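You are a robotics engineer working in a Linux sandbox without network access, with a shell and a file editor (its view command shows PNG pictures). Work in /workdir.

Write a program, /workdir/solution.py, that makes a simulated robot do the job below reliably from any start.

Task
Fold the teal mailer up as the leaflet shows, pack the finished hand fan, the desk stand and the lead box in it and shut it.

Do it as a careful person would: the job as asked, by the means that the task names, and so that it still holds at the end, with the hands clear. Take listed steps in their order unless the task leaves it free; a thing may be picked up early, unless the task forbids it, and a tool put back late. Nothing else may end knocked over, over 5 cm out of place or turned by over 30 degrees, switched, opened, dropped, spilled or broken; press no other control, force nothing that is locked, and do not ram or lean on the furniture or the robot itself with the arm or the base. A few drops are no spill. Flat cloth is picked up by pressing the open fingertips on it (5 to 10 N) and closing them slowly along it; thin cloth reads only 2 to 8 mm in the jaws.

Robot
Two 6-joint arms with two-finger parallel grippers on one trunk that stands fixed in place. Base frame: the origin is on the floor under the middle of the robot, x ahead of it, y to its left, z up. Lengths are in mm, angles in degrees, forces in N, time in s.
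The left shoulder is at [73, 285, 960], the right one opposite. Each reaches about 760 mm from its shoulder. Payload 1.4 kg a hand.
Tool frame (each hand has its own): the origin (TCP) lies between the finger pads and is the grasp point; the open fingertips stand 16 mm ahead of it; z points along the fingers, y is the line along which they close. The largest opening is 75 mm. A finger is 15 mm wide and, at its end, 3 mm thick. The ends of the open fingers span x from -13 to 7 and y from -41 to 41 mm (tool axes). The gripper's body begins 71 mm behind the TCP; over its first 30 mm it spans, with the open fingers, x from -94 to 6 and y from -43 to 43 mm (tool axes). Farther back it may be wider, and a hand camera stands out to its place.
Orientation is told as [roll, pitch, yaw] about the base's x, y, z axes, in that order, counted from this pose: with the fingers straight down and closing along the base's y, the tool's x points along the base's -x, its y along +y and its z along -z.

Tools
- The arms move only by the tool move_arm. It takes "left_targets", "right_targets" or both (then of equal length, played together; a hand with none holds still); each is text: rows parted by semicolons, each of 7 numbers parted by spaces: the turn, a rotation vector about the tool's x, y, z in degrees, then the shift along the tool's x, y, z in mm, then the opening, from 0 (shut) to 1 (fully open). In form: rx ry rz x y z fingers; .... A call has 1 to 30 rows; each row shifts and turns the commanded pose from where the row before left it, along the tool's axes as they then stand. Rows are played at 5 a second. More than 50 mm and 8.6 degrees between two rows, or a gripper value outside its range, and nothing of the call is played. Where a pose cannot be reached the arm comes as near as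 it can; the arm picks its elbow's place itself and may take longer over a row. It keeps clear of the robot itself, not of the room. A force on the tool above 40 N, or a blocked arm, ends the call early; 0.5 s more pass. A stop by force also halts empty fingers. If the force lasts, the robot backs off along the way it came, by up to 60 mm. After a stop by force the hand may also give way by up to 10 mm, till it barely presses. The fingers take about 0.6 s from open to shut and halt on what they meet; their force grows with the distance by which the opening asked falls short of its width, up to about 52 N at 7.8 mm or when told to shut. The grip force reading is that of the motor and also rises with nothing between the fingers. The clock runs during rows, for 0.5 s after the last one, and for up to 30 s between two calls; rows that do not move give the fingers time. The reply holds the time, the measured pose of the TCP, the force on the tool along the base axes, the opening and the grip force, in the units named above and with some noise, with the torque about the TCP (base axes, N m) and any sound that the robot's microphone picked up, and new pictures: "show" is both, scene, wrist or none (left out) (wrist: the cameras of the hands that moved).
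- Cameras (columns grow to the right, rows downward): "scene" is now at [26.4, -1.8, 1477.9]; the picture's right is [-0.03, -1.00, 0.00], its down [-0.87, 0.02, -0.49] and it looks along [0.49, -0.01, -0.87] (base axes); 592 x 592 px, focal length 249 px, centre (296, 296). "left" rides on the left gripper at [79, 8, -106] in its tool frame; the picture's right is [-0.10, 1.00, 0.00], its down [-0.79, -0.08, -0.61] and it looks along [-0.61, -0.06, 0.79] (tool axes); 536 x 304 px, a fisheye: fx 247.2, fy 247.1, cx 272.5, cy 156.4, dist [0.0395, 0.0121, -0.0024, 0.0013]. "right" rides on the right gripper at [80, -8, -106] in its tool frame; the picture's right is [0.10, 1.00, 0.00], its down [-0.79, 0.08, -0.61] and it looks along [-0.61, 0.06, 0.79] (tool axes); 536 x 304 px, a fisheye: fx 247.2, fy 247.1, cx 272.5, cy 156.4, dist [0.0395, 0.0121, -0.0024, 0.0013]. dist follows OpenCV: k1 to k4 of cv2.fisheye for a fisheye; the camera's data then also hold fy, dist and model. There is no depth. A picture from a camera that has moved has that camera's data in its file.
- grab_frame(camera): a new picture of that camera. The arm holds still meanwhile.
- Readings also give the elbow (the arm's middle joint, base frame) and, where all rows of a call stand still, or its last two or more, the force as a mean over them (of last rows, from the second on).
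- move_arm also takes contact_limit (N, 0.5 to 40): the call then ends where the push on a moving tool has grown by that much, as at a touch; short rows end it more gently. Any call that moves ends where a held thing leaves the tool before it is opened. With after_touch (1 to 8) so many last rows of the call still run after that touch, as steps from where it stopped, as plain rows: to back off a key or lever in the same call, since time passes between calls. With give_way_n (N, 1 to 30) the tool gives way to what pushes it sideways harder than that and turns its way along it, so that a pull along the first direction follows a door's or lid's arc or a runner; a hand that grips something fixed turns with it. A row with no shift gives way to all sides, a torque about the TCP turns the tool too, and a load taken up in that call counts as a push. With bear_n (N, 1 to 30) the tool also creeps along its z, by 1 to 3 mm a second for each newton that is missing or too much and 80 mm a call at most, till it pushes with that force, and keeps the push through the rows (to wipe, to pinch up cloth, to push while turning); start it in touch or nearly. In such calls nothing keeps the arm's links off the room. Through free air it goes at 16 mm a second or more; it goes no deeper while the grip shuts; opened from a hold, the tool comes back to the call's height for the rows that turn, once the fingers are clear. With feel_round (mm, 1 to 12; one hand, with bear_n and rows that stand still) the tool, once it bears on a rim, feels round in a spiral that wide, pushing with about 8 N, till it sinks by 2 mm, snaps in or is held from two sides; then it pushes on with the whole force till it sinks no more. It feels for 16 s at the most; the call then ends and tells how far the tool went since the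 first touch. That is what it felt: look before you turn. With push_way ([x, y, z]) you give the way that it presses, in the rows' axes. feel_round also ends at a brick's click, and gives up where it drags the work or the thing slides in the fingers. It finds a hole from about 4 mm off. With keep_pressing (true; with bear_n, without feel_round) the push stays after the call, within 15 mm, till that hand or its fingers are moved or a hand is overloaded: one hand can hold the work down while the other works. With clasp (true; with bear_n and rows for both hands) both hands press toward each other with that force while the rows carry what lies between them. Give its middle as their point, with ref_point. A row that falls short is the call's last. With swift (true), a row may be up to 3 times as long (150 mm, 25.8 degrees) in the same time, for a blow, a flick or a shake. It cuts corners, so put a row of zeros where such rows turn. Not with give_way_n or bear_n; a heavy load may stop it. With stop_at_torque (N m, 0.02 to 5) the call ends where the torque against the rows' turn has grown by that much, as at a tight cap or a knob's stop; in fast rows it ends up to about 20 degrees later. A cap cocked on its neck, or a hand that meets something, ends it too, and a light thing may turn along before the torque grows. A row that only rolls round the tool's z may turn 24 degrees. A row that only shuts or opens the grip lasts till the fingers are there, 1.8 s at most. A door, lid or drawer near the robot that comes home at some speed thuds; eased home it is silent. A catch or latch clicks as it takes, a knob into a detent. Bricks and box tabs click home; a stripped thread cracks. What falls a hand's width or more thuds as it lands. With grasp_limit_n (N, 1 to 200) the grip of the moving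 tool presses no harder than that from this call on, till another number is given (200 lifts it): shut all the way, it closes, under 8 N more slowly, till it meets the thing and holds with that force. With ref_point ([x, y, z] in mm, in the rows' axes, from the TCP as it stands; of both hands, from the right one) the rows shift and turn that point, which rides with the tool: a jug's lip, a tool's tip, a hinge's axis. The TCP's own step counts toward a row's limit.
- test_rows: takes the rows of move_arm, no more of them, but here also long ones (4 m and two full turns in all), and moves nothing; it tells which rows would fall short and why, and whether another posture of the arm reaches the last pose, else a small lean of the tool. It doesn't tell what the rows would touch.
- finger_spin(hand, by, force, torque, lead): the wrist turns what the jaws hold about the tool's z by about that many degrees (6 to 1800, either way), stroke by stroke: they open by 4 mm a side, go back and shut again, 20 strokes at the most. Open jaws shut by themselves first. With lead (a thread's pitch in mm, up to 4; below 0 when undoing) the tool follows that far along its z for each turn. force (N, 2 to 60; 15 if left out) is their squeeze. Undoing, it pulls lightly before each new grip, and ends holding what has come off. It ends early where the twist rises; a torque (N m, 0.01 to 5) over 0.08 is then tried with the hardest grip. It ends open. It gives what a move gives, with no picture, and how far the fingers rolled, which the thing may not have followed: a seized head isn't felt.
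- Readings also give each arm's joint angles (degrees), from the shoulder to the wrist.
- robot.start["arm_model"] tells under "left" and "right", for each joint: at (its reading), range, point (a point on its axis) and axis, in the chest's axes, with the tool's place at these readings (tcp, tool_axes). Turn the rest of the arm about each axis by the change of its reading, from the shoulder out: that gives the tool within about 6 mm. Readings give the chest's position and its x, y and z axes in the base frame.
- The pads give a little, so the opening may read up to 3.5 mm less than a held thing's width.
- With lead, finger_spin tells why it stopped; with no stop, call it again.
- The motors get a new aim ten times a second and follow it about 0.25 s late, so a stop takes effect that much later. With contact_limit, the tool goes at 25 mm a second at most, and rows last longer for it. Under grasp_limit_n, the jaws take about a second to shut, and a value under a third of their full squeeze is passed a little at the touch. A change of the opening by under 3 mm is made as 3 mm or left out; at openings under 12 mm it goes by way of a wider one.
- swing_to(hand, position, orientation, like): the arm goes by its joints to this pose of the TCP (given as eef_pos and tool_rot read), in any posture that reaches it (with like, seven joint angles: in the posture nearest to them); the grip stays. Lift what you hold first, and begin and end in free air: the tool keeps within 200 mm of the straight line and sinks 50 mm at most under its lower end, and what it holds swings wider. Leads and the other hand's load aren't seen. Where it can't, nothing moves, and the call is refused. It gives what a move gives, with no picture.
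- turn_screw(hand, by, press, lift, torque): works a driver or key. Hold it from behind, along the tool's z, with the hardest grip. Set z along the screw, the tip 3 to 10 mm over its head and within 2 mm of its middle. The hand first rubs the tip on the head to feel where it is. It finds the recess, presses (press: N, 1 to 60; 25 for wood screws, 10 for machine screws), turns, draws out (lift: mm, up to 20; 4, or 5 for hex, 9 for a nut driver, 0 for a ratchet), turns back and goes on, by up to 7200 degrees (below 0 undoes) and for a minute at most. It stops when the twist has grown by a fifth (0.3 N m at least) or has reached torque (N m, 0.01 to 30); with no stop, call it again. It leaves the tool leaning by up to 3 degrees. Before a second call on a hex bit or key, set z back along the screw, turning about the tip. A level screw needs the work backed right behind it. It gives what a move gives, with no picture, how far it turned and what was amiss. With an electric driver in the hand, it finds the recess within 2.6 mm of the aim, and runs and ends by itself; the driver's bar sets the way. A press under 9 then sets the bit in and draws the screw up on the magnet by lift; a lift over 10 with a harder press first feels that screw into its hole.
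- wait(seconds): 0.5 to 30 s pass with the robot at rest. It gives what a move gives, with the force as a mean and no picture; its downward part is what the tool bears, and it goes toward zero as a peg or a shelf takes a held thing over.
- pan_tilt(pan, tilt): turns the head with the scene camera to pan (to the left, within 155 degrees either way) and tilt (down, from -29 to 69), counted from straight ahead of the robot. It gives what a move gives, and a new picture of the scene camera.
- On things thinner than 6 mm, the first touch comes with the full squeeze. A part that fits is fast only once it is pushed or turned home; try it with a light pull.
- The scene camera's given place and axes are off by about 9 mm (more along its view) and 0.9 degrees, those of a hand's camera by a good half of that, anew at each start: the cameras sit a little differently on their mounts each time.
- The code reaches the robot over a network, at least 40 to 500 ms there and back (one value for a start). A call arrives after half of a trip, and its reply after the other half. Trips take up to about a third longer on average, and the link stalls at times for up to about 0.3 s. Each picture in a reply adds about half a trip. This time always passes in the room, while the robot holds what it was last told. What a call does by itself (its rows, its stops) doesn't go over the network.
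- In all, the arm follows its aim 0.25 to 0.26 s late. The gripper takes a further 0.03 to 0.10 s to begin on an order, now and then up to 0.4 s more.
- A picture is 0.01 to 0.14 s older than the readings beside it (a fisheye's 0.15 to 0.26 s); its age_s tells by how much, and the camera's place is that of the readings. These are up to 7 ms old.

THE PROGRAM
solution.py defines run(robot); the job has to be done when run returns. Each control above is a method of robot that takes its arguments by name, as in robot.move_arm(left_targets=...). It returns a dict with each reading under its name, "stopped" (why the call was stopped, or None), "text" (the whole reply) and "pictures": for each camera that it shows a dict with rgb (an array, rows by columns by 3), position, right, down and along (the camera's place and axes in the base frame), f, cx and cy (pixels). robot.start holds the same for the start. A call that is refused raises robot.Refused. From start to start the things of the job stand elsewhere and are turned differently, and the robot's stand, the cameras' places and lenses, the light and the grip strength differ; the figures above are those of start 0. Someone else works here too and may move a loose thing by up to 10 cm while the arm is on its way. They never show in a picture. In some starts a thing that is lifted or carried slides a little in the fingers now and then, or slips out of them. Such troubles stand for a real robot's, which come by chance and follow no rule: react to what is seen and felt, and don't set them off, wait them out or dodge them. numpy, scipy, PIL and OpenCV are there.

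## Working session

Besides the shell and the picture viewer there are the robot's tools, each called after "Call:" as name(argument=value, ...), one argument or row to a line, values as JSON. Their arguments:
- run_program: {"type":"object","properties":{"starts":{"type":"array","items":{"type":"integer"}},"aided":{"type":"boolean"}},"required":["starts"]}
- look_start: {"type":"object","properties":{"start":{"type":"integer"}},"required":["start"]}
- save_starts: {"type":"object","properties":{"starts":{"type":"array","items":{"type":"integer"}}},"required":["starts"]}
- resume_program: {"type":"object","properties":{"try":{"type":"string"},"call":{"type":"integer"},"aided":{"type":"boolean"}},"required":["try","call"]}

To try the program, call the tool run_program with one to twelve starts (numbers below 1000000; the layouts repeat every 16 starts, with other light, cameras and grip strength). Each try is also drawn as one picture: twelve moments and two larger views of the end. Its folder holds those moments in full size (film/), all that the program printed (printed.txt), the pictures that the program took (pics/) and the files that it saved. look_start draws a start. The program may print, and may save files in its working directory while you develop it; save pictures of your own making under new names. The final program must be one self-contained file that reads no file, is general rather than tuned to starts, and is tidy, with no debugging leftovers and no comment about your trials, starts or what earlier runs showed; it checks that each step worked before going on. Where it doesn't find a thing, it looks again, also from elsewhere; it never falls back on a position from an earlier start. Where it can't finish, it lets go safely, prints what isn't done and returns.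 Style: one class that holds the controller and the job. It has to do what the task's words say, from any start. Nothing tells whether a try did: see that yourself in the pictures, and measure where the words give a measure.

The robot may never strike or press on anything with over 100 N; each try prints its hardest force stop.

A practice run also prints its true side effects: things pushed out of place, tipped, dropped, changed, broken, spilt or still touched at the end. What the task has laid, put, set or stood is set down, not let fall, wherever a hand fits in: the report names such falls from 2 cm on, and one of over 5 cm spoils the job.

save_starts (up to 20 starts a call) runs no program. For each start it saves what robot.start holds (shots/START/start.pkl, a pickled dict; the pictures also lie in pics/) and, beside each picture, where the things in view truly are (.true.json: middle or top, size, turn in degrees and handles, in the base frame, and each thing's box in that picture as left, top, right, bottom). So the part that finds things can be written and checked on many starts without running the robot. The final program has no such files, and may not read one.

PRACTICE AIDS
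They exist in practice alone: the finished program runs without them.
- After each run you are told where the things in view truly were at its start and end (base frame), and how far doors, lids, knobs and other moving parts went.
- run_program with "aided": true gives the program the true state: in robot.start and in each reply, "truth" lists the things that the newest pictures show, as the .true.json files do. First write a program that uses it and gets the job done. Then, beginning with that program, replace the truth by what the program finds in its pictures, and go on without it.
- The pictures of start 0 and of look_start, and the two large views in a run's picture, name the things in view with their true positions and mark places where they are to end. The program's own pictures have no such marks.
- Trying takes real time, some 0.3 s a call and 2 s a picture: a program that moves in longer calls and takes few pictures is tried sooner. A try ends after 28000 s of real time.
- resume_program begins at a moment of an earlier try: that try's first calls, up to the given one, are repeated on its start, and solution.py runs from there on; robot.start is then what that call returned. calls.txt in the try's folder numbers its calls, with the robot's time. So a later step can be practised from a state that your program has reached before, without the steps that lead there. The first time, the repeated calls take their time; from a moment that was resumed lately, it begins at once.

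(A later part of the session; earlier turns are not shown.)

```bash
cd /workdir; cat dev/g2.py dev/g3.py
```

```text
    # ------------------------------------------------------------------ hand poses in the box frame

    def way(self, hand, point, lean, opening=None, push=(0, 0, 0), spot=TIP):
        """A waypoint that is told as for the left hand, and mirrored for the right one.

        The lean is (outward, toward the robot, camera turned outward); the spot of the tool
        comes to the point.
        """
        mirror = vec(1, SIDE[hand], 1)
        R = lean if np.ndim(lean) == 2 else leaning(*lean)
        return self.at(mirror * point, R * mirror * mirror[:, None], opening, mirror * push, mirror * spot)

    def go(self, hand, *points, **options):
        return self.move(**{hand: [self.way(hand, *point) for point in points]}, **options)

    def hold(self, hand, point, lean, force=11):
        """Press the box's floor down with the shut fingertips."""
        x, y = point
        self.go(hand, ((x, y + 40, 100), lean, 0), step=40)
        if not self.angles:
            self.locate()
        self.land(hand, (x, y, 3), lean, 0, TIP)
        self.go(hand, ((x, y, 3), lean, 0, (0, 0, -force)), step=6)
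        self.held = hand, (x, y), lean, force

    def let_go(self):
        hand, (x, y), lean, _ = self.held
        self.go(hand, ((x, y, 3), lean), ((x, y + 40, 100), lean), step=35)
        self.held = None

    def land(self, hand, point, lean, opening, spot, force=4):
        """Bring a spot of the tool down on what lies at a point, slowly at the end."""
        point, free = vec(*point), (0, 0, 0)
        self.go(hand, (point + 28 * Z, lean, opening, free, spot), step=22)
        self.go(hand, (point + 11 * Z, lean, opening, free, spot), step=9)
        self.go(hand, (point, lean, opening, (0, 0, -force), spot), step=3.5)

    def pry_wing(self, hand, lean, force):
        """Bend a flat wing by a fingertip that presses on its cut edge, so that it stays a little off the table."""
        def way(a, push, beyond=0.0):
            return vec(206, 101.7, 0) + (56.3 + beyond) * vec(0, cosd(a), sind(a)), lean, 1, push, OUTER_TIP

        self.land(hand, way(0, 0, 8)[0], lean, 1, OUTER_TIP, 1.5)
        self.go(hand, way(0, -2.5 * Z, 5), way(0, -force * Y - 2.5 * Z), step=4)
        self.go(hand, *[way(a, -force * (1 - a / 90) * Y + Z * min(a / 8, 1.5)) for a in np.linspace(0, 26, 9)[1:]], step=4)
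        self.call('wait', seconds=1)
        self.note_step('pried', hand, OUTER_TIP)
        self.go(hand, way(22, -0.4 * force * Y), way(18, (0, 0, 0), 14), step=6)
        self.note_step('left', hand, OUTER_TIP)

    def scoop_wing(self, hand, lean):
        """Get the outer finger under a wing and raise it between the two."""
        def way(a, push, radius):
            return vec(206, 101.7, 0) + radius * vec(0, cosd(a), sind(a)), lean, 0.4, push, (0, 15, 16)

        self.land(hand, way(0, 0, 65)[0], lean, 0.4, (0, 15, 16), 1.5)
        self.go(hand, way(0, -2 * Z, 59), way(0, -5 * Y - 2 * Z, 54), step=4)
        self.go(hand, *[way(a, (a / 14 - 5) * Y + Z * min(a / 8, 1.5), 54 - a / 4.5) for a in np.linspace(0, 48, 9)[1:]], step=4)
        self.note_step('scooped', hand, (0, 15, 16))

    def carry(self, x, y, yaw, grip):
        """Slide the mailer to a place with both hands, which are on it at the given waypoints."""
        def spots():
            return np.array([self.to_base(self.where(hand))[:2] for hand in HANDS])

        first, start = spots(), np.r_[self.origin[:2], self.yaw]
        aim = now = start
        for _ in range(3):
            rest = vec(x, y, yaw) - now
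            if np.linalg.norm(rest * (1, 1, 3)) < 6:
                break
            ways = {hand: [] for hand in HANDS}
            for *place, self.yaw in np.linspace(aim, aim + rest, 2 + int(abs(rest[2]) / 6))[1:]:
                self.origin = vec(*place, TABLE)
                for hand in HANDS:
                    p, R, opening, push = grip(hand)
                    drag = p - (ways[hand] or [self.goal[hand]])[-1][0]
                    ways[hand].append((p, R, opening, push + 3.5 * drag / (np.linalg.norm(drag) + 2)))
            self.move(**ways, step=10)
            aim, last = aim + rest, spots()
            spin = np.angle(complex(*(last[1] - last[0])) / complex(*(first[1] - first[0])), deg=True)
            now = np.r_[last.mean(0) + turn(Z, spin)[:2, :2] @ (start[:2] - first.mean(0)), start[2] + spin]
            self.debug('carried', now)
        self.origin, self.yaw = vec(*now[:2], TABLE), now[2]
        self.move(**{hand: [grip(hand)] for hand in HANDS}, step=10)

    def both(self, *points, **options):
        return self.move(**{hand: [self.way(hand, *point) for point in points] for hand in HANDS}, **options)

    def slide_box(self, x, y, yaw):
        """Slide the mailer over the table under the shut fingertips of both hands."""
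        def way(hand, out, height, force=0):
            lean = turn(Z, -SIDE[hand] * self.yaw) @ leaning(20, 5, 78)
            return self.way(hand, (along[hand], 150 + out, height), lean, 0, -force * Z)

        def both(*points, step):
            self.move(**{hand: [way(hand, *point) for point in points] for hand in HANDS}, step=step)

        most = -15 if self.angles.get('back') else 105
        along = {hand: np.clip(305 - self.to_base((0, 150 * SIDE[hand], 0))[0], -15, most) for hand in HANDS}
        both((50, 110), step=40)
        self.locate()
        both((0, 32), step=22)
        both((0, 15), step=9)
        both((0, 3, 5), step=3.5)
        self.carry(x, y, yaw, lambda hand: way(hand, 0, 3, 5))
        both((0, 3), (50, 110), step=25)
        self.locate()
        self.note_step('slid', 'left')

    def place_box(self, place):
        """Slide the mailer till it lies at a place, a little askew: raising the lid will draw it round."""
        yaw = -3 * SIDE[self.first]
        for _ in range(3):
            if np.linalg.norm(self.origin - place) < 14 and abs(self.yaw - yaw) < 4:
                return
            self.slide_box(*place[:2], yaw)

    def relax(self, hand):
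        """Take the hand's present pose as its goal, so that it no longer pulls."""
        self.move(**{hand: [(*self.pose(hand), None, np.zeros(3))]})

    @staticmethod
    def on_wing(wall, wing, twist, opening=0.0, push=(0, 0, 0), back=0.0, lid=0.0, lag=0.0, farther=0.0):
        """The waypoint of a hand that has the lid by a wing, at these angles of back wall and wing.

        The hand may lag behind the lid's turn, and hold it farther from its crease than is usual.
        """
        R = turn(Z, -twist) @ turn(X, -90) @ DOWN
        point = vec(np.interp(twist, (0, 21), (73, 56)) + farther, 101.7, 0)
        point = point + turn(X, wing) @ ((36 if twist < -5 else 26) * Y - back * R[:, 2])
        T = turn(Y, -wall - lid)
        return (vec(64 + 65 * cosd(wall), 0, 1.5 + 65 * sind(wall)) + T @ point,
                turn(Y, lag) @ T @ turn(X, wing) @ R, opening, push, (0, 0, 4))

    @staticmethod
    def on_front_wall(wall, opening=0.0, push=(0, 0, 0), back=0.0, tilt=0.0, flat=0.0):
        """The waypoint of a hand that has the front wall, with the floor tilted up about the back wall's crease."""
        R = turn(Y, tilt + wall - 90) @ leaning(33, 0, 90)
        point = vec(64, 0, 1.5) + turn(Y, tilt) @ (vec(-128, 68, 0) + 44 * vec(-cosd(wall - flat), 0, sind(wall - flat)))
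        return point - back * R[:, 2], R, opening, push, (0, 0, 4)

    def pinch(self, point, *hands, widest=6):
        """Shut the fingers at a waypoint, and tell whether card is between them."""
        self.move(**{hand: [self.way(hand, *point)] * 4 for hand in hands}, grasp_limit_n=200)
        if min(self.reading[hand + '_grasp_force'] for hand in hands) < 15:
            self.call('wait', seconds=1)
        return all(1 < self.reading[hand + '_opening'] < widest for hand in hands)

    def take_wing(self, hand):
        """Pry up one of the lid's wings and pinch it."""
        way = self.on_wing
        self.hold(OTHER[hand], (190, 70), (25, 15, 60))
        twist = np.interp(self.origin[0], (315, 385), (-12, -20))
        steep = way(0, 73, twist)[1]
        for force in (10.5, 0, 12, 0, 9, 13):
            self.go(hand, ((197, 170, 70), steep, 1, (0, 0, 0), OUTER_TIP), step=40)
            if force:
                self.pry_wing(hand, steep, force)
            self.scoop_wing(hand, steep)
            self.go(hand, way(0, 58, twist, 0.2, back=14), way(0, 58, twist, 0.2), step=6)
            if self.pinch(way(0, 58, twist), hand):
                self.note_step('pinch', hand)
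                self.let_go()
                return twist
            self.go(hand, way(0, 58, twist, 0.4, back=40), step=15)
            self.locate()
        raise Failed('the wing was missed')

    def lift_lid(self, hand, twist):
        """Raise lid and back wall so far that the wing can be taken anew, with the hand turned for the rest."""
        way = self.on_wing
        self.go(hand, *[way(a, np.interp(a, (20, 45, 65), (58, 45, 32)), twist,
                            push=min(a / 25, 2 + a / 60) * vec(-sind(a), 0, cosd(a))) for a in np.linspace(5, 64, 12)], step=12)
        self.call('wait', seconds=3)
        self.note_step('bw 64', hand)
        self.go(hand, way(45, 33, twist), way(27, 33, twist), *[way(26, 33, twist, 0.4, back=back) for back in (0, 0, 55)], step=14)
        self.angles.update({'back': 21, 'lid': 3, hand + '_wing': 28})

    def pinch_wing(self, hand, twist):
        """Look how the raised lid stands, and pinch its wing."""
        def way(opening=0.0, back=0.0):
            wall, wing, lid = (self.angles[name] for name in ('back', hand + '_wing', 'lid'))
            return self.on_wing(wall, max(wing, 4), twist, opening, back=back, lid=lid)

        for _ in range(3):
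            self.go(hand, ((110 - max(self.angles['back'] - 30, 0), 270, 165), (45, 10, 20), 0.6), step=35)
            self.locate(back=8, lid=5, **{hand + '_wing': 8})
            self.go(hand, way(0.6, 60), step=35)
            self.go(hand, way(0.6), step=14)
            self.settle(hand, within=4, tries=2)
            if self.pinch(way(), hand):
                self.note_step('wing again', hand)
                return
            self.go(hand, way(0.6), way(0.6), way(0.6, 60), step=14)
        raise Failed('the wing was missed')

    def round_crease(self, hand):
        """The distance and the angle of a hand's pinch from the back wall's crease."""
        x, _, z = self.where(hand, (0, 0, 4)) - (64, 0, 1.5)
        return math.hypot(x, z), math.degrees(math.atan2(z, x))

    def bend_back_wall(self, hand, twist, far, back):
        """Bend the back wall by the pinched wing, hold it there, and let it come back.

        The hand pushes along the arc only, and lags in its turn, so that the lid's crease stays straight.
        """
        def way(wall, force=0.0, down=0.0, lag=0.0):
            return self.on_wing(wall, np.interp(wall, (45, 65, 90, 150), (28, 18, 2, -12)), twist,
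                                push=force * vec(-sind(wall), 0, cosd(wall)) - down * Z, lag=lag, farther=farther)

        radius, start = self.round_crease(hand)
        farther = np.clip(radius - 65 - np.interp(twist, (0, 21), (73, 56)), -10, 10)
        extra, kink = 0.0, max(self.angles['lid'] - 5, 0)
        walls = np.arange(far, start + 4, -6)[::-1]
        for part in np.array_split(walls, math.ceil(len(walls) / 4)):
            self.go(hand, *[way(a, np.interp(a, (25, 60, 90), (1.5, 4, 5)) + extra, np.interp(a, (70, 100, 125, 155), (0, 1.5, 1.5, 6)),
                                np.interp(a, (40, 100), (0, 10)) + kink) for a in part], step=12)
            extra = np.clip(extra + 0.4 * (part[-1] - self.round_crease(hand)[1]), -2, 5)
            self.note_step(f'bw {part[-1]:.0f} at {self.round_crease(hand)[1]:.0f} {extra:.1f}', hand)
        if far > 120:
            self.go(hand, way(far + 3, 7.5 + max(extra, 0) / 2, 7, 10 + kink), step=8)
        self.call('wait', seconds=6 if far > 120 else 3)
        self.note_step('held', hand)
        self.go(hand, *[way(a, max(a - 100, 0) / 15, 1.0, max(a - 90, 0) / 8) for a in np.linspace(far - 10, back, 5)], step=18)
        self.angles.update({'back': back - 4, 'lid': 4, hand + '_wing': 0 if far > 120 else 20})
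        self.note_step('back', hand)

    def hold_floor(self, hand):
        self.hold(hand, (4, 166), (23, 18, -50))

    def raise_back_wall(self, hand):
        """Bend the back wall so far that it springs back to about upright; the hand keeps the wing."""
        twist = self.take_wing(hand)
        self.hold_floor(OTHER[hand])
        self.lift_lid(hand, twist)
        twist = np.interp(self.origin[0], (315, 385), (14, 2))
        self.pinch_wing(hand, twist)
        self.bend_back_wall(hand, twist, 90, 48)
        self.go(hand, *[self.on_wing(48, 26, twist, 0.5, back=back) for back in (0, 0, 60)], step=16)
        self.locate(back=10, lid=5, **{hand + '_wing': 10})
        if self.origin[0] < self.work[0] - 22 or abs(self.yaw) > 8:
            self.let_go()
            self.note_step('half up', hand)
            self.place_box(self.work)
            self.hold_floor(OTHER[hand])
        self.pinch_wing(hand, 21)
        for far in (158, 162, 162):
            self.bend_back_wall(hand, 21, far, 90)
            self.locate(back=15, lid=15)
            if self.angles['back'] > 74 and self.angles['lid'] < 16:
                return
        raise Failed('the back wall does not stay up')
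    def note_grip(self, hand, hinged=True):
        """Note how the hand lies on the front wall, or on a fixed wall, while the floor is on the table."""
        p, R = self.pose(hand)
        R = self.axes().T @ R
        normal = R[:, 1] * np.sign(R[0, 1])
        T = turn(Y, math.degrees(math.atan2(normal[0], normal[2]))) if hinged else np.eye(3)
        self.grip = hand, T.T @ (self.to_box(p) - FRONT_CREASE), T.T @ R, hinged

    def follow_grip(self):
        """Tell the mailer's place from the hand that holds it."""
        hand, p, R, _ = self.grip
        place, axes = self.pose(hand)
        across = axes @ R.T @ Y
        self.yaw = math.degrees(math.atan2(-across[0], across[1]))
        self.origin = (place - axes @ R.T @ p - self.axes() @ FRONT_CREASE) * (1, 1, 0) + TABLE * Z
        self.debug('  grip says', self.origin, round(self.yaw, 1))

    def steady(self, wall=88, down=8, heel=0):
        """The waypoint of the hand that holds the mailer; heel lifts the left side."""
        _, p, R, hinged = self.grip
        T, H, edge = turn(Y, wall * hinged), turn(X, heel), vec(0, -113 * np.sign(heel), 0)
        return self.at(edge + H @ (FRONT_CREASE + T @ p - edge), H @ T @ R, 0, -down * Z, (0, 0, 0))

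    def steer(self, *points, **options):
        return self.move(**{self.grip[0]: points}, **options)

    def shift_box(self, x, y):
        """Slide the mailer to a place by its front wall, square to the robot."""
        self.steer(self.steady(down=2), step=10)
        self.origin, self.yaw = vec(x, y, TABLE), 0.0
        self.steer(self.steady(down=2), self.steady(), step=14)
        self.locate()
        self.note_grip(self.grip[0], self.grip[3])
        self.steer(self.steady())

    def raise_front_wall(self, hand):
        """Tip the mailer back by its lid, take the front wall, set the floor down and bend the wall past upright."""
        other, way = OTHER[hand], self.on_front_wall
        self.let_go()
        self.origin, self.yaw = self.work + (-18, 10 * SIDE[hand], 0), 0.0
        self.go(other, *[self.on_wing(a, np.interp(a, (38, 80), (25, 0)), 21) for a in (78, 64, 50, 38)], step=14)
        self.note_step('tipped', other)
        away = [self.way(other, *self.on_wing(38, 25, 21, 0.3, back=back)) for back in (0, 0, 50)]
        self.angles.update({'floor': 35, 'back': 72, 'lid': 2, other + '_wing': 22})
        for _ in range(3):
            self.locate(floor=12, back=12)
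            tilt = self.angles['floor']
            if tilt < 15:
                raise Failed('the mailer does not tip back')
            bend = 56 - tilt
            self.go(hand, way(bend, 0.9, back=70, tilt=tilt, flat=0.8 * bend), step=40)
            self.go(hand, way(bend, 0.9, tilt=tilt, flat=0.8 * bend), step=12)
            if self.pinch(way(bend, tilt=tilt, flat=0.4 * bend), hand):
                break
            self.go(hand, *[way(bend, 0.9, back=back, tilt=tilt, flat=0.8 * bend) for back in (0, 0, 0, 70)], step=14)
        else:
            raise Failed('the front wall was missed')
        self.note_step('front pinch', hand)
        self.move(**{other: away + [self.way(other, (110, 290, 170), (35, 10, 20))]}, step=25)
        self.go(hand, *[way(90 - (90 - bend) * t / tilt, tilt=t, push=(0, 0, 9 * t / tilt - 9)) for t in np.linspace(tilt, 0, 5)[1:]], step=12)
        self.angles.update({'floor': 0, 'front': 88, other + '_wing': 12})
        self.locate(back=6, **{other + '_wing': 10})
        self.note_grip(hand)
        self.note_step('down', hand)
        self.steer(*[self.steady(a, 9) for a in (90, 100, 108)], step=10)
        self.call('wait', seconds=5)
        self.steer(self.steady(100, 6), self.steady(90, 4), step=14)
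        self.note_step('fw 90', hand)
        if self.reading[hand + '_opening'] < 1:
            raise Failed('the front wall slipped out of the fingers')

    def fold_ears(self, hand, far=158):
        """Push the two ears on this hand's side far in, so that they spring back to square."""
        for end, leans, height, ahead in ((1, [(46, 30, -15), (43, 34, -32), (42, 36, -40)], 32, 1.5),
                                          (-1, [(14, 14, 0), (12, 20, 0), (8, 6, 0)], 45, 15)):
            def way(a, radius=44, up=0.0, force=0.0):
                along, inward = vec(-end * sind(a), cosd(a), 0), vec(-end * cosd(a), -sind(a), 0)
                lean = [np.interp(a, (0, 90, 150), part) for part in zip(*leans)]
                return vec(64 * end, 109.8, height + up) + radius * along - 7 * inward, lean, 0, force * inward

            self.go(hand, ((60 * end, 235, 115), leans[0], 0), ((103 * end, 205, height + 18), leans[0]), step=35)
            aim = far - 22
            self.go(hand, way(-35, 54), *[way(a, force=1 + a / 100) for a in np.linspace(0, aim, 10)], step=14)
            for _ in range(3):
                x, y, _ = (self.where(hand) * (-end, SIDE[hand], 1)) + (64, -109.8, 0)
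                short = far - math.degrees(math.atan2(x, y) % (2 * math.pi) + math.asin(ahead / math.hypot(x, y)))
                self.note_step(f'ear {end} {far - short:.0f}', hand)
                if short < 2:
                    break
                aim += min(short, 20)
                self.go(hand, way(aim, force=2.5), step=6)
            self.call('wait', seconds=3)
            self.note_step(f'ear {end}', hand, cam=1)
            self.go(hand, way(120), way(90, up=15), ((0, 185, 95), (25, 24, 0)), step=20)
            self.note_step('ear left', hand)
        self.angles.update({hand + '_back_ear': 90, hand + '_front_ear': 90})

    def dress_back_wall(self, hand):
        """Set the back wall upright again where folding the ears has pushed it back."""
        way = self.on_wing
        self.steer(self.steady(70))
        self.follow_grip()
        self.angles.update({'front': 70, 'back': 72, 'lid': 2, hand + '_wing': 4})
        for far in (100, 108, 116):
            self.pinch_wing(hand, 21)
            lid = -np.clip(2 * self.angles['lid'] - 10, 0, 25)
            self.go(hand, *[way(a, -4, 21, push=2 * vec(-sind(a), 0, cosd(a)), lid=lid) for a in np.linspace(80, far, 4)], step=12)
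            self.call('wait', seconds=4)
            self.note_step('dress', hand)
            self.go(hand, *[way(a, -4, 21, 0.8) for a in (100, 100, 92, 84)], step=12)
            self.go(hand, way(84, 0, 21, 0.8, back=65), ((50, 230, 160), (55, 15, 10), 0.8), ((0, 280, 120), (52, 10, 0), 0), step=25)
            self.angles.update({'back': 85, 'lid': 2, hand + '_wing': 3})
            self.locate(back=6, lid=3)
            self.note_step('dressed', hand)
            if self.angles['back'] + 0.6 * min(self.angles['lid'], 5) > 82:
                return
        raise Failed('the back wall does not stay upright')

    def roll_side_wall(self, hand):
        """Raise a side panel, roll its inner wall over the ears and squeeze it home."""
        def way(outer, top, lean, opening=0.0, reach=43.0, force=0.0, off=3.0):
            angles = outer + top * vec(0, 0.5, 1)
            along = np.array([vec(0, cosd(a), sind(a)) for a in angles])
            normal = np.cross(X, along[2])
            point = vec(-22, 113.3, 1.5) + vec(65, 6.7, reach) @ along - off * normal
            return point, (lean, 18, 0), opening, force * normal, (0, -37.5 * opening, 16)

        lean, self.clicks = (52, 10, 0), 0
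        self.go(hand, ((-35, 280, 110), lean, 0), step=35)
        self.steer(self.steady(70, 1, 8 * SIDE[hand]), step=14)
        self.go(hand, ((-35, 275, 14), lean), ((-35, 228, 12), lean), step=14)
        self.note_step('under', hand, cam=1)
        self.move(**{hand: [self.way(hand, (-35, 222, 22), lean)], self.grip[0]: [self.steady(70, down=7)]}, step=10)
        self.note_step('lowered', hand, cam=1)
        self.go(hand, way(25, 6, 52, off=10), way(45, 18, 50, off=6), way(65, 28, 42, force=1), step=12)
        self.note_step('65', hand)
        self.go(hand, way(82, 38, 32, force=1), step=12)
        self.steer(self.steady(90, down=9), step=12)
        self.follow_grip()
        self.go(hand, way(90, 55, 18, 0.5, force=1.5), step=12)
        self.note_step('90', hand)
        self.go(hand, way(90, 75, 2, 0.9, force=2), way(90, 95, -12, 1, force=3), step=10)
        self.note_step('over', hand, cam=1)
        self.go(hand, way(90, 110, -12, 1, force=4), way(90, 122, -10, 0.95, force=4), step=8)
        self.note_step('astride', hand, cam=1)
        final = (-22, 110, 24), (0, 18, 0), 0, (0, 0, -3)
        self.go(hand, *[((-22, y, z), (lean, 18, 0), opening, (0, 0, -3))
                        for y, z, lean, opening in ((103, 32, -9, 0.8), (104, 29, -7, 0.62), (106, 26, -4, 0.42), (108, 24, -2, 0.22))], step=8)
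        self.note_step('closing', hand, cam=1)
        self.go(hand, final, final, final, step=8)
        self.note_step('squeezed', hand)
        if not 6.5 < self.reading[hand + '_opening'] < 11:
            raise Failed(f'the {hand} side wall does not roll over its ears')
        self.angles.update({f'{hand}_{part}': 90 for part in ('outer', 'top', 'inner')})

    def click_side_wall(self, hand):
        """Press the pinched double wall down, with less and less of a squeeze, so that its tabs click into the floor."""
        lean = (0, 18, 0)
        for again in (False, True):
            if again:
                self.go(hand, *[((-22, 110, z), lean, 0.17) for z in (self.where(hand)[2], 38, 38)], step=8)
                self.pinch(((-22, 110, 38), lean, 0), hand)
            press = (-22, 110, self.where(hand)[2]), lean, 0, (0, 1.5, -25)
            self.go(hand, press, step=8)
            for limit in (13, 9.5, 7, 5):
                self.go(hand, press, press, grasp_limit_n=limit)
                self.note_step(f'pressed {limit} {self.clicks}', hand)
                if self.clicks > 1 or self.where(hand)[2] < 12:
                    break
            self.move(**{hand: [(*self.pose(hand), 0, np.zeros(3))]}, grasp_limit_n=200, step=12)
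            self.note_step('relaxed', hand)
            if self.clicks > 1:
                break
        self.tabs_home[hand] = self.clicks

    def press_side_wall(self, hand):
        """Press on top of a side wall with the shut fingertips, till both of its tabs have clicked."""
        lean, self.clicks = (-3, 15, 75), self.tabs_home[hand]
        for x, force in ((-10, 20), (-20, 26), (5, 26), (-10, 30)):
            if self.clicks > 1:
                return
            self.locate()
            self.go(hand, ((x - 20, 200, 125), lean, 0), ((x - 8, 110, 110), lean), step=30)
            self.settle(hand)
            self.land(hand, (x, 109, 69), lean, 0, TIP)
            self.note_step('on top', hand)
            self.go(hand, ((x, 109, 68), lean, 0, (0, 0, -force)), step=6)
            self.note_step(f'topped {self.clicks}', hand)
            self.go(hand, ((x, 109, 69), lean), ((x - 8, 110, 110), lean), ((-30, 280, 130), (0, 10, 70)), step=18)
        if not self.clicks:
            raise Failed(f'the tabs of the {hand} side wall do not click home')

    def hand_over(self, hand):
        """Hold the mailer by the finished side wall, and let go of the front wall."""
        other = OTHER[hand]
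        self.follow_grip()
        self.note_grip(hand, hinged=False)
        self.steer(self.steady())
        self.go(other, self.on_front_wall(90, 0.3), self.on_front_wall(90, 0.3), self.on_front_wall(90, 0.3, back=50), step=20)
        self.note_step('handed over', hand)

    def leave_side_wall(self, *hands):
        """Let go of finished side walls, and take the hands up and out to the sides."""
        for hand in hands:
            self.relax(hand)
        lean = (0, 28, 0)
        self.move(**{hand: [(*self.goal[hand], 0.35)] * 2 + [self.way(hand, *point) for point in (
            ((-36, 111, 48), lean), ((-50, 112, 88), lean), ((-50, 200, 105), lean), ((-30, 280, 130), (0, 10, 70), 1))] for hand in hands}, step=18)
```

```bash
cd /workdir; cat dev/g4.py dev/g5.py
```

```text
    # ------------------------------------------------------------------ the things

    def travel(self, hand, *points, **options):
        """Go through waypoints in straight lines, turning the hand the way that its joints allow."""
        way, (p0, R0) = [], self.goal[hand]
        for p, R, *rest in points:
            q0, q1 = self.joints_for(hand, p0, R0), self.joints_for(hand, p, R)
            if abs(q1[5] - q0[5]) > 70:
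                way += [(p0 + t * (p - p0), forward(hand, q0 + t * (q1 - q0))[1], *rest) for t in (1 / 3, 2 / 3)]
            way.append((p, R, *rest))
            p0, R0 = p, R
        return self.move(**{hand: way}, **{'step': 35, **options})

    @staticmethod
    def grasp(name, flip, pitch, roll):
        """The TCP's pose in a thing's own frame; the fan's x points to the end of its handle."""
        R = turn(X, roll) @ turn(Z, 180 * flip) @ turn(Y, pitch) @ DOWN
        along = max(2, -8 + 38 * math.tan(math.radians(38 + pitch if flip else -pitch))) if name == FAN else 0
        return vec(along, 0, 7 + (12 if name == FAN else 3) * abs(sind(roll))) - 16 * R[:, 2], R

    def reaches(self, name, way, place, axes):
        """Whether the arm gets to a thing that lies so, with this way (flip, pitch, roll) of holding it."""
        p, R = self.grasp(name, *way)
        p, R = place + axes @ p, axes @ R
        if (name, way) in self.awkward or (p + HAND_CORNERS @ R.T)[:, 2].min() < TABLE + 20 or off_trunk(p, R) < 20:
            return False
        return min(slack(TAKER[name], p - self.error[TAKER[name]][6:9] + up * Z, R) for up in (0, 60)) > 6

    def packing_grasp(self, name, place, axes):
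        """The way to hold a thing that lies so for laying it in the box; None where the arm cannot."""
        pitch = 0 if name == FAN else -20
        return next((way for way in ((0, pitch, 0), (1, pitch, 0)) if self.reaches(name, way, place, axes)), None)

    def take(self, name, way):
        """Pick a thing up; where that fails, its place is known anew."""
        def above(back, up=0):
            (place, axes), (p, R) = self.places[name], self.grasp(name, *way)
            return place + axes @ (p - back * R[:, 2] + up * Z), axes @ R

        def stayed(limit):
            place, axes = self.places[name]
            return (self.refit(name, self.shot(hand)) and np.linalg.norm(self.places[name][0] - place) < limit
                    and np.linalg.norm(to_rotvec(self.places[name][1] @ axes.T)) < limit)

        hand, opening, hover = TAKER[name], (WIDTH[name] + (13 if name in self.cramped else 28)) / 75, above(60, 20)
        reply = self.travel(hand, (*hover, 1.0, np.zeros(3)), hover)
        if not reply['stopped'] and stayed(25):
            p, R = above(0)
            reply = self.move(**{hand: [(*above(45, 5), opening), (p, R)]}, step=10, contact_limit=12)
            if reply['stopped']:
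                self.cramped ^= {name}
            elif stayed(11):
                self.settle(hand)
                self.move(**{hand: [(p, R, 0)] * 5}, grasp_limit_n=SQUEEZE[name])
                self.note_step('shut', hand)
                self.carried, self.seat = name, self.grasp(name, *way)
                if self.holds(name) and self.bear(name, (p + LIFT * Z, R), step=12):
                    return True
                self.carried = None
                self.move(**{hand: [(p, R, opening)] * 3})
            self.move(**{hand: [hover]}, step=20)
        if 'out of reach' in reply['text']:
            self.awkward.add((name, way))
        self.search(name)
        return False

    def holds(self, name):
        return -6 < self.reading[TAKER[name] + '_opening'] - WIDTH[name] < 8

    def bear(self, name, *points, **options):
        """Carry a thing through waypoints; tells whether it is still in the hand."""
        reply = self.travel(TAKER[name], *points, **options)
        return self.holds(name) and 'left the tool' not in (reply['stopped'] or '')

    def in_the_way(self, name):
        """The map of where a thing would hinder the mailer or the hands that slide and fold it."""
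        if 'left_inner' in self.angles:
            return grown(footprint(self.mailer()), 16)
        swept = placed(folded({}), self.work, np.eye(3))
        for t in np.linspace(0, 1, 7):
            swept += placed(folded({}), self.origin + t * (self.flat_place() - self.origin), turn(Z, self.yaw * (1 - t)))
        hands = [block(-400, 85, -430, 430), block(0, 300, -245, 245)] if name == FAN else [block(-400, 80, -372, 372), block(0, 300, -200, 200)]
        return footprint(placed(hands, self.work, np.eye(3))) | grown(footprint(swept), 4)

    def flat_place(self):
        """Where the blank has room while its lid still lies on the table."""
        return np.minimum(self.work, (self.far - 326, 999, TABLE))

    def parking(self, name):
        """A way to hold a thing, and a pose out of the way to which that takes it and from which it can be packed."""
        taken = grown(self.in_the_way(name), 3) | ~grown(self.free, -4) | grown(footprint(self.others(name)), 6)
        folded_up = 'left_inner' in self.angles
        best, spots = np.linalg.norm(GROUND - (450, 320 * SIDE[TAKER[name]], TABLE), axis=-1), []
        fingers = block(-20, 20, -WIDTH[name] / 2 - 16, WIDTH[name] / 2 + 16)
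        for yaw in range(-180, 180, 15):
            room = cv2.filter2D(taken.astype(np.float32), -1, stencil(SHAPES[name] + [fingers], yaw)) < 0.5
            far = np.where(room, best, np.inf)
            spot = GROUND.reshape(-1, 3)[far.argmin()], turn(Z, yaw)
            way = self.packing_grasp(name, *spot)
            if room.any() and (way or not folded_up):
                spots.append((far.min() + 25 * abs(sind(yaw)) + (40 * way[0] * (name == FAN) if way else 1000), yaw, spot))
        spots = [spot for _, _, spot in sorted(spots)]
        ways = sorted(itertools.product((0, 1), range(-50, 51, 5), range(-25, 26, 5)),
                      key=lambda way: 12 * way[0] * (name == FAN) + abs(way[1] + 5) + 1.5 * abs(way[2]))
        return next(((way, spot) for way in ways if self.reaches(name, way, *self.places[name])
                     for spot in spots if self.reaches(name, way, *spot)), None)

    def look_at_seat(self, name):
        """See how a carried thing sits in the fingers; tells by how many degrees it has turned in them."""
        def seat(x):
            return start[0] + (x[0], 0, x[1]), turn(Y, x[2]) @ start[1]

        def solids(x):
            axes = R @ seat(x)[1].T
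            return placed(SHAPES[name], p - axes @ seat(x)[0], axes)

        hand, start = TAKER[name], self.seat
        picture = self.shot(hand)
        p, R = self.true_pose(hand, picture['joints'], self.error[hand], picture['lag'])
        x, shown, belied = fit_shape(picture, 'lilac', solids, np.zeros(3), vec(8, 3, 6),
                                     grown(self.covered(picture, self.others(name)), 8))
        self.seated(name, x, shown, belied, solids, (p, R))
        if shown < 0.15 or belied > 0.45 * shown:
            return 0.0
        self.seat = seat(x)
        return abs(x[2])

    def carrying(self, place, axes, opening=0.0, push=(0, 0, 0)):
        """The waypoint that has the carried thing at this pose."""
        return place + axes @ self.seat[0], axes @ self.seat[1], opening, vec(*push)

    def put_down(self, name, place, axes):
        """Set the carried thing on the table, and look where it has come to lie."""
        hand, way = TAKER[name], self.carrying
        arrived = self.bear(name, way(place + LIFT * Z, axes), step=28)
        if arrived:
            self.look_at_seat(name)
            arrived = (self.bear(name, way(place + 12 * Z, axes), step=12)
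                       and self.bear(name, way(place - Z, axes, push=-1.5 * Z), step=5))
        self.carried, self.places[name] = None, (place, axes)
        if arrived:
            p, R, *_ = way(place, axes)
            self.move(**{hand: [way(place, axes, (WIDTH[name] + 28) / 75)] * 3 + [(p - 60 * R[:, 2] + 20 * Z, R, 1), ()]}, step=20)
        if not (arrived and self.refit(name, self.shot(hand))):
            self.search(name)

    def set_aside(self, name):
        """Move a thing out of the way, turned so that it is easy to take from there; tells whether there was room."""
        plan = self.parking(name)
        if plan is None:
            return False
        self.debug('aside', name, plan[0], self.places[name][0], plan[1][0], round(to_rotvec(plan[1][1])[2]))
        if self.take(name, plan[0]):
            self.put_down(name, *plan[1])
        self.note_step('aside', TAKER[name])
        return True

    def clear_room(self):
        """Set aside the things that lie where the mailer is to be folded."""
        for _ in range(12):
            names = [name for name in SHAPES if (footprint(self.thing(name)) & self.in_the_way(name)).sum() > 3]
            if not names:
                return
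            if not any(self.set_aside(name) for name in names):
                break
        raise Failed('there is no room to fold the mailer')

    def lay(self, name, flip):
        """Lay the carried thing in the box: the fan along the front wall, the others along the back wall.

        The hand leans toward the robot on its way, to keep clear of the lid.
        """
        def way(x, y, z, tilt, opening=0.0, push=(0, 0, 0)):
            return self.carrying(self.to_base((x, y, z)), self.axes() @ turn(Y, -tilt) @ level, opening, push)

        hand, side, (x, y) = TAKER[name], SIDE[TAKER[name]], BERTH[name]
        level, opening = turn(Z, 180 * flip - 90 * side), (WIDTH[name] + (3 if name == FAN else 9)) / 75
        if name == FAN:
            over, down = [(-12, 235, 95, 13), (-10, y, 95, 13)], [(-12, y, 72, 10), (-18, y, 44, 5), (-20, y, 26, 3), (x, y, 13, 1)]
            rest, away = (x, y, 3, 0), [(x, y, 40, 4), (x, y, 100, 13)]
        else:
            over, down = [(-15, -190, 90, 15), (-10, y, 90, 28), (14, y, 60, 28)], [(x - 2, y, 26, 28)]
            rest, away = (x, y, 12, 28), [(30, y, 40, 28), (-5, y, 100, 28)]
        start, axes = self.to_box(self.places[name][0]), self.places[name][1]
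        height = 92 if abs(start[0]) < 64 and abs(start[1]) < 113 else 45
        out = [self.carrying(self.to_base((start[0], across, height)), axes)
               for across in (start[1], side * max(side * start[1], 300))]
        beside = -12, 300 * side, 45, 0
        if not self.bear(name, *out, way(*beside)):
            return
        for _ in range(3):
            self.locate()
            if self.look_at_seat(name) > 14:
                break
            if not self.bear(name, *[way(*point) for point in over]):
                return
            self.settle(hand)
            self.note_step('over', hand, cam=1)
            self.items()
            if not (self.bear(name, *[way(*point) for point in down], step=11)
                    and self.bear(name, way(*rest, push=-2 * Z), step=5)):
                return
            self.note_step('down', hand)
            if self.pose(hand)[0][2] < way(*rest)[0][2] + 9:
                self.carried, self.places[name] = None, (self.to_base((x, y, 0)), self.axes() @ level)
                self.move(**{hand: [way(*rest, opening)] * 3 + [way(*point, opening) for point in away]}, step=16)
                self.go(hand, ((-40, 190, 120), (0, 18, 70)), ((-30, 280, 130), (0, 10, 70)), step=35)
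                return
            if not self.bear(name, *[way(*point) for point in (down[0], *over[::-1], beside)], step=20):
                return
        if height > 90:
            self.put_down(name, self.to_base((-12, 300 * side, 0)), self.axes() @ level)
        elif self.bear(name, out[-1]):
            self.put_down(name, *self.places[name])

    def in_berth(self, name):
        """Whether a thing lies in its part of the box."""
        corners = self.to_box(np.vstack(self.thing(name)))
        low, high = (-70, 32) if name == FAN else (8, 72)
        return low < corners[:, 0].min() and corners[:, 0].max() < high and np.abs(corners[:, 1]).max() < 108

    def pack(self, name):
        """Take a thing and lay it in the box, till it is seen to lie there."""
        for _ in range(8):
            if self.in_berth(name):
                return
            way = self.packing_grasp(name, *self.places[name])
            if way is None:
                if not self.set_aside(name):
                    break
            elif self.take(name, way):
                self.lay(name, way[0])
                lost, self.carried = self.carried, None
                picture = self.shot('scene')
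                self.locate(picture)
                if lost or not self.refit(name, picture):
                    self.search(name)
                self.items()
        raise Failed(f'the {name} could not be packed')

    # ------------------------------------------------------------------ shutting

    @staticmethod
    def on_lid(lid, point):
        """A point of the lid's frame (from its crease outward, left, inward) in the box frame."""
        return vec(64.5, 0, 66.5) + turn(Y, -90 - lid) @ point

    def hold_side_wall(self, hand):
        """Pinch a finished side wall from above."""
        lean = (0, 25, 0)
        for _ in range(3):
            self.go(hand, ((-55, 200, 130), lean, 0.4), step=35)
            if not self.locate():
                raise Failed('the box does not stand as it should')
            self.go(hand, ((-48, 112, 95), lean), step=30)
            self.go(hand, ((-40, 112, 72), lean), ((-30, 111, 40), lean), step=14)
            if self.pinch(((-30, 110, 40), lean, 0), hand, widest=13):
                self.note_grip(hand, hinged=False)
                self.note_step('side wall', hand)
                return
            self.leave_side_wall(hand)
        raise Failed('the side wall was missed')

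    def fold_flap(self, hand):
        """Pinch the tuck flap from its side and fold it in, while the lid leans back."""
        def way(lid, flap, opening=0.0, force=0.0, back=0.0):
            R = turn(Z, -8) @ turn(X, -90) @ DOWN
            point = vec(124.7, 0, 0) + turn(Y, -flap) @ (vec(24, 58, 0) - back * R[:, 2])
            return self.on_lid(lid, point), turn(Y, -90 - lid - flap) @ R, opening, force * vec(cosd(lid), 0, sind(lid))

        for _ in range(4):
            self.go(hand, ((45, 260, 215), (60, 10, 10), 0.7), step=35)
            self.locate(lid=5, flap=10)
            lid, flap = self.angles['lid'] + 0.5 * (self.angles['back'] - 90), self.angles['flap']
            if flap > 52:
                return
            flap *= flap > 15
            self.go(hand, way(lid, flap, 0.7, back=70), step=35)
            self.go(hand, way(lid, flap, 0.7), step=14)
            if self.pinch(way(lid, flap), hand):
                self.note_step('flap', hand)
                self.go(hand, *[way(-a / 5.5, a, force=2 + a / 35) for a in np.linspace(flap, 118, 7)[1:]], step=14)
                self.call('wait', seconds=4)
                self.note_step('held', hand)
                self.go(hand, way(-8, 90, force=2), way(0, 68), step=16)
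                lid, flap, self.angles['flap'] = 0, 64, 67
            self.go(hand, *[way(lid, flap, 0.45, back=back) for back in (0, 0, 0, 75)], step=16)
        raise Failed('the tuck flap does not stay folded')

    def at_wing(self, wing, opening=0.0, back=0.0):
        """The waypoint of a hand that pinches a wing of the upright lid."""
        R = turn(X, max(wing, 9)) @ turn(Z, -14) @ turn(X, -90) @ DOWN
        point = vec(70, 101.7, 0) + turn(X, wing) @ vec(0, 34, 0) - back * R[:, 2]
        return self.on_lid(1, point), turn(Y, -91) @ R, opening, -Z * (opening == 0)

    def fold_wings(self):
        """Pinch both wings, and bend each in turn past square while the other hand holds the box."""
        def as_seen(*stages):
            return {hand: [self.way(hand, *way(min(self.angles[hand + '_wing'], 70), *stage)) for stage in stages] for hand in HANDS}

        def arc(start, end):
            return [way(wing) for wing in np.linspace(start, end, 5)[1:]]

        way = self.at_wing
        for far in (112, 116, 120, None):
            self.both(((0, 270, 170), (45, 10, 20), 0.6), step=35)
            self.locate(left_wing=12, right_wing=12, lid=6)
            wings = self.angles['left_wing'], self.angles['right_wing']
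            if min(wings) > (57 if far else 50):
                return
            if not far:
                raise Failed('the wings do not stay folded')
            self.move(**as_seen((0.6, 60)), step=35)
            self.move(**as_seen((0.6,)), step=14)
            self.move(**as_seen(*[(0,)] * 5), grasp_limit_n=200)
            self.two('wings')
            if all(1 < self.reading[hand + '_opening'] < 6 for hand in HANDS):
                self.both(*arc(np.clip(max(wings), 5, 55), 55), step=14)
                for hand in HANDS:
                    self.go(hand, *arc(55, far), step=14)
                    self.call('wait', seconds=4)
                    self.two('held')
                    self.go(hand, *arc(far, 62), step=14)
                self.angles.update(left_wing=62, right_wing=62)
            self.move(**as_seen((0.6,), (0.6,), (0.6,), (0.6, 55)), step=14)

    def astride(self, lid, wing, width=55, force=0.0, press=0.0, out=0.0, lean=15):
        """The waypoint of a hand that has one finger on a wing and the other on the back of the lid."""
        R = turn(X, -lean) @ turn(Z, -45) @ np.column_stack([X, Z, -Y])
        point = vec(88, 101.7 + out, 0) + turn(X, wing) @ vec(0, 35, -1.5)
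        T = turn(Y, -90 - lid)
        return self.on_lid(lid, point), T @ R, width / 75, T @ vec(0, -force, press), (5, width / 2 + 1, 16)

    def tuck_wings(self):
        """Hold both wings in and draw the lid down; tells whether they are caught inside the side walls."""
        way = self.astride
        self.both(way(2, 65, out=45), step=30)
        self.both(way(2, 65, force=1), way(2, 80, force=3), way(2, 98, force=5, lean=18), step=8)
        self.two('in')
        self.both(way(8, 98, 42, 5, 1, lean=20), way(20, 98, 40, 5, 2, lean=22), step=8)
        self.two('20')
        self.both(way(32, 98, 40, 5, 2, lean=25), way(42, 98, 40, 5, 2.5, lean=25), step=8)
        self.two('42')
        self.both(way(56, 110, 40, 2, 2, lean=25), way(66, 110, 40, 2, 2.5, lean=25), step=8)
        self.call('wait', seconds=3)
        self.two('66')
        self.both(way(50, 100, 52, lean=25), way(42, 70, 55, out=35, lean=25), step=12)
        self.both(((-10, 230, 190), (20, 10, 80), 0.8), step=30)
        self.angles.update(left_wing=86, right_wing=86, lid=30)
        self.origin = self.to_base((-20, 0, 0))
        self.locate(left_wing=8, right_wing=8, lid=10, flap=10)
        return self.angles['lid'] > 18

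    def look_from_side(self):
        """Fit the angles of lid and flap to a picture from the left hand, which sees them edge on."""
        self.go('left', ((-10, 215, 115), (20, 5, 85), 1), ((-10, 215, 115), (20, 5, 85)), step=30)
        scene, side, place = self.shot('scene'), self.shot('left'), (self.origin, self.yaw)
        for lid, flap in ((self.angles['lid'], self.angles['flap']), (35, 68), (68, 100), (90, 90)):
            self.origin, self.yaw = place
            self.angles.update(lid=lid, flap=flap)
            if self.locate(scene) and self.locate(side, lid=12, flap=10):
                return
        raise Failed('the lid does not stand as it should')

    def on_flap(self, lid, along, width, force=0.0, press=0.0):
        """The waypoint of the left hand with one finger on the tuck flap and the other on the back of the lid."""
        push = turn(Y, -90 - lid) @ (-force * unit((along, 0, 18)) + press * Z)
        return self.way('left', self.on_lid(lid, vec(along, 0, 36)), (12, max(lid - 45, 21 - lid / 2), 90), width / 75, push,
                        (0, -width / 2 - 1, 16))

    def on_top(self, lid, rake, width, press=0.0, off=0.0):
        """The waypoint of the left hand with its rear finger on the lid, and leaning by the rake from square to it."""
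        return self.way('left', self.on_lid(lid, vec(70, 0, -2 - off)), (12, lid - 90 + rake, 90), width / 75,
                        turn(Y, -90 - lid) @ (press * Z), (0, width / 2 + 1, 16))

    def tuck_flap(self):
        """Bend the flap in till it passes the front wall, while the other hand backs the box, and press the lid home."""
        def backstop(force):
            return self.way('right', (73, 6, 40), lean, 0, (-force, 0, 0))

        def found():
            x, _, z = self.where('left', (0, -27, 16)) - self.on_lid(0, (0, 0, 0))
            return math.hypot(x, z), math.degrees(math.atan2(-x, z)) - 19

        way, lean, start = self.on_flap, (48, -4, 25), self.angles['lid'] - 6
        behind = [self.way('right', point, lean, 0) for point in ((90, 170, 110), (100, 18, 48))]
        above = self.way('left', (-20, 130, 210), (20, 10, 90), 0.72)
        self.move(left=[above, way(start - 12, 152, 54)], right=behind, step=30)
        self.move(left=[way(start, 152, 54), way(max(start + 8, 42), 150, 54, press=1)], right=[backstop(0), backstop(0.5)], step=9)
        self.note_step('A', 'left')
        start = max(start + 8, 43)
        self.move(left=[way(start, 130, 54, 2, 1), way(start + 2, 106, 52, 5, 1.5)], right=[backstop(1.5), backstop(2.5)], step=8)
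        for lid in np.linspace(start + 4, 72, 5):
            self.origin = self.to_base((np.clip(self.where('right')[0] - 73, -4, 4), 0, 0))
            self.move(left=[way(lid, 106, 52, 6.5, 2)], step=8)
            self.settle('left', within=4, most=7)
            self.note_step(f'{lid:.0f} {np.round(found())} {self.where("right")} {self.trim["left"]}', 'left', (0, -27, 16))
        radius, lid = found()
        self.trim['left'] = np.zeros(6)
        if radius < 121 and lid > 65:
            self.move(left=[self.on_top(73, 30, 58, 2.5), self.on_top(75, 12, 72, 3)], right=[backstop(0)], step=8)
            self.note_step('turned', 'left', (0, 37, 16))
            self.move(left=[self.on_top(82, 3, 75, 4), self.on_top(90, -5, 75, 7)], step=8)
            self.call('wait', seconds=5)
            self.note_step('pressed', 'left', (0, 38, 16))
            self.move(left=[self.on_top(90, -5, 75), self.on_top(90, -5, 75, off=45)], step=10)
            self.angles.update(lid=88, flap=90)
        else:
            self.move(left=[way(lid - 10, 110, 52, 4), way(45, 150, 56), way(25, 155, 60)], right=[backstop(0)], step=10)
            self.angles.update(lid=38, flap=70)
        self.move(left=[above], right=behind[::-1], step=25)
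        self.note_step('off', 'left')

    def shut_lid(self):
        """Tuck the flap in, till the lid is seen to stay down."""
        for _ in range(4):
            self.look_from_side()
            self.note_step('side view', 'left')
            if self.angles['lid'] > 84:
                return
            if self.angles['lid'] > 64:
                self.press_lid()
            elif self.angles['flap'] > 50:
                self.tuck_flap()
        raise Failed('the lid does not stay shut')

    def press_lid(self):
        """Press home a lid whose flap is already behind the front wall."""
        lean = (15, 0, 30)
        self.go('left', ((-30, 120, 150), lean, 0), ((-30, 10, 140), lean), step=25)
        self.go('left', ((-25, 0, 110), lean), ((-30, 0, 68), lean, 0, (0, 0, -3)), ((-30, 0, 68), lean, 0, (0, 0, -9)), step=8)
        self.call('wait', seconds=5)
        self.go('left', ((-30, 0, 100), lean), ((-30, 150, 150), lean), step=20)
        self.angles.update(lid=88, flap=90)
```

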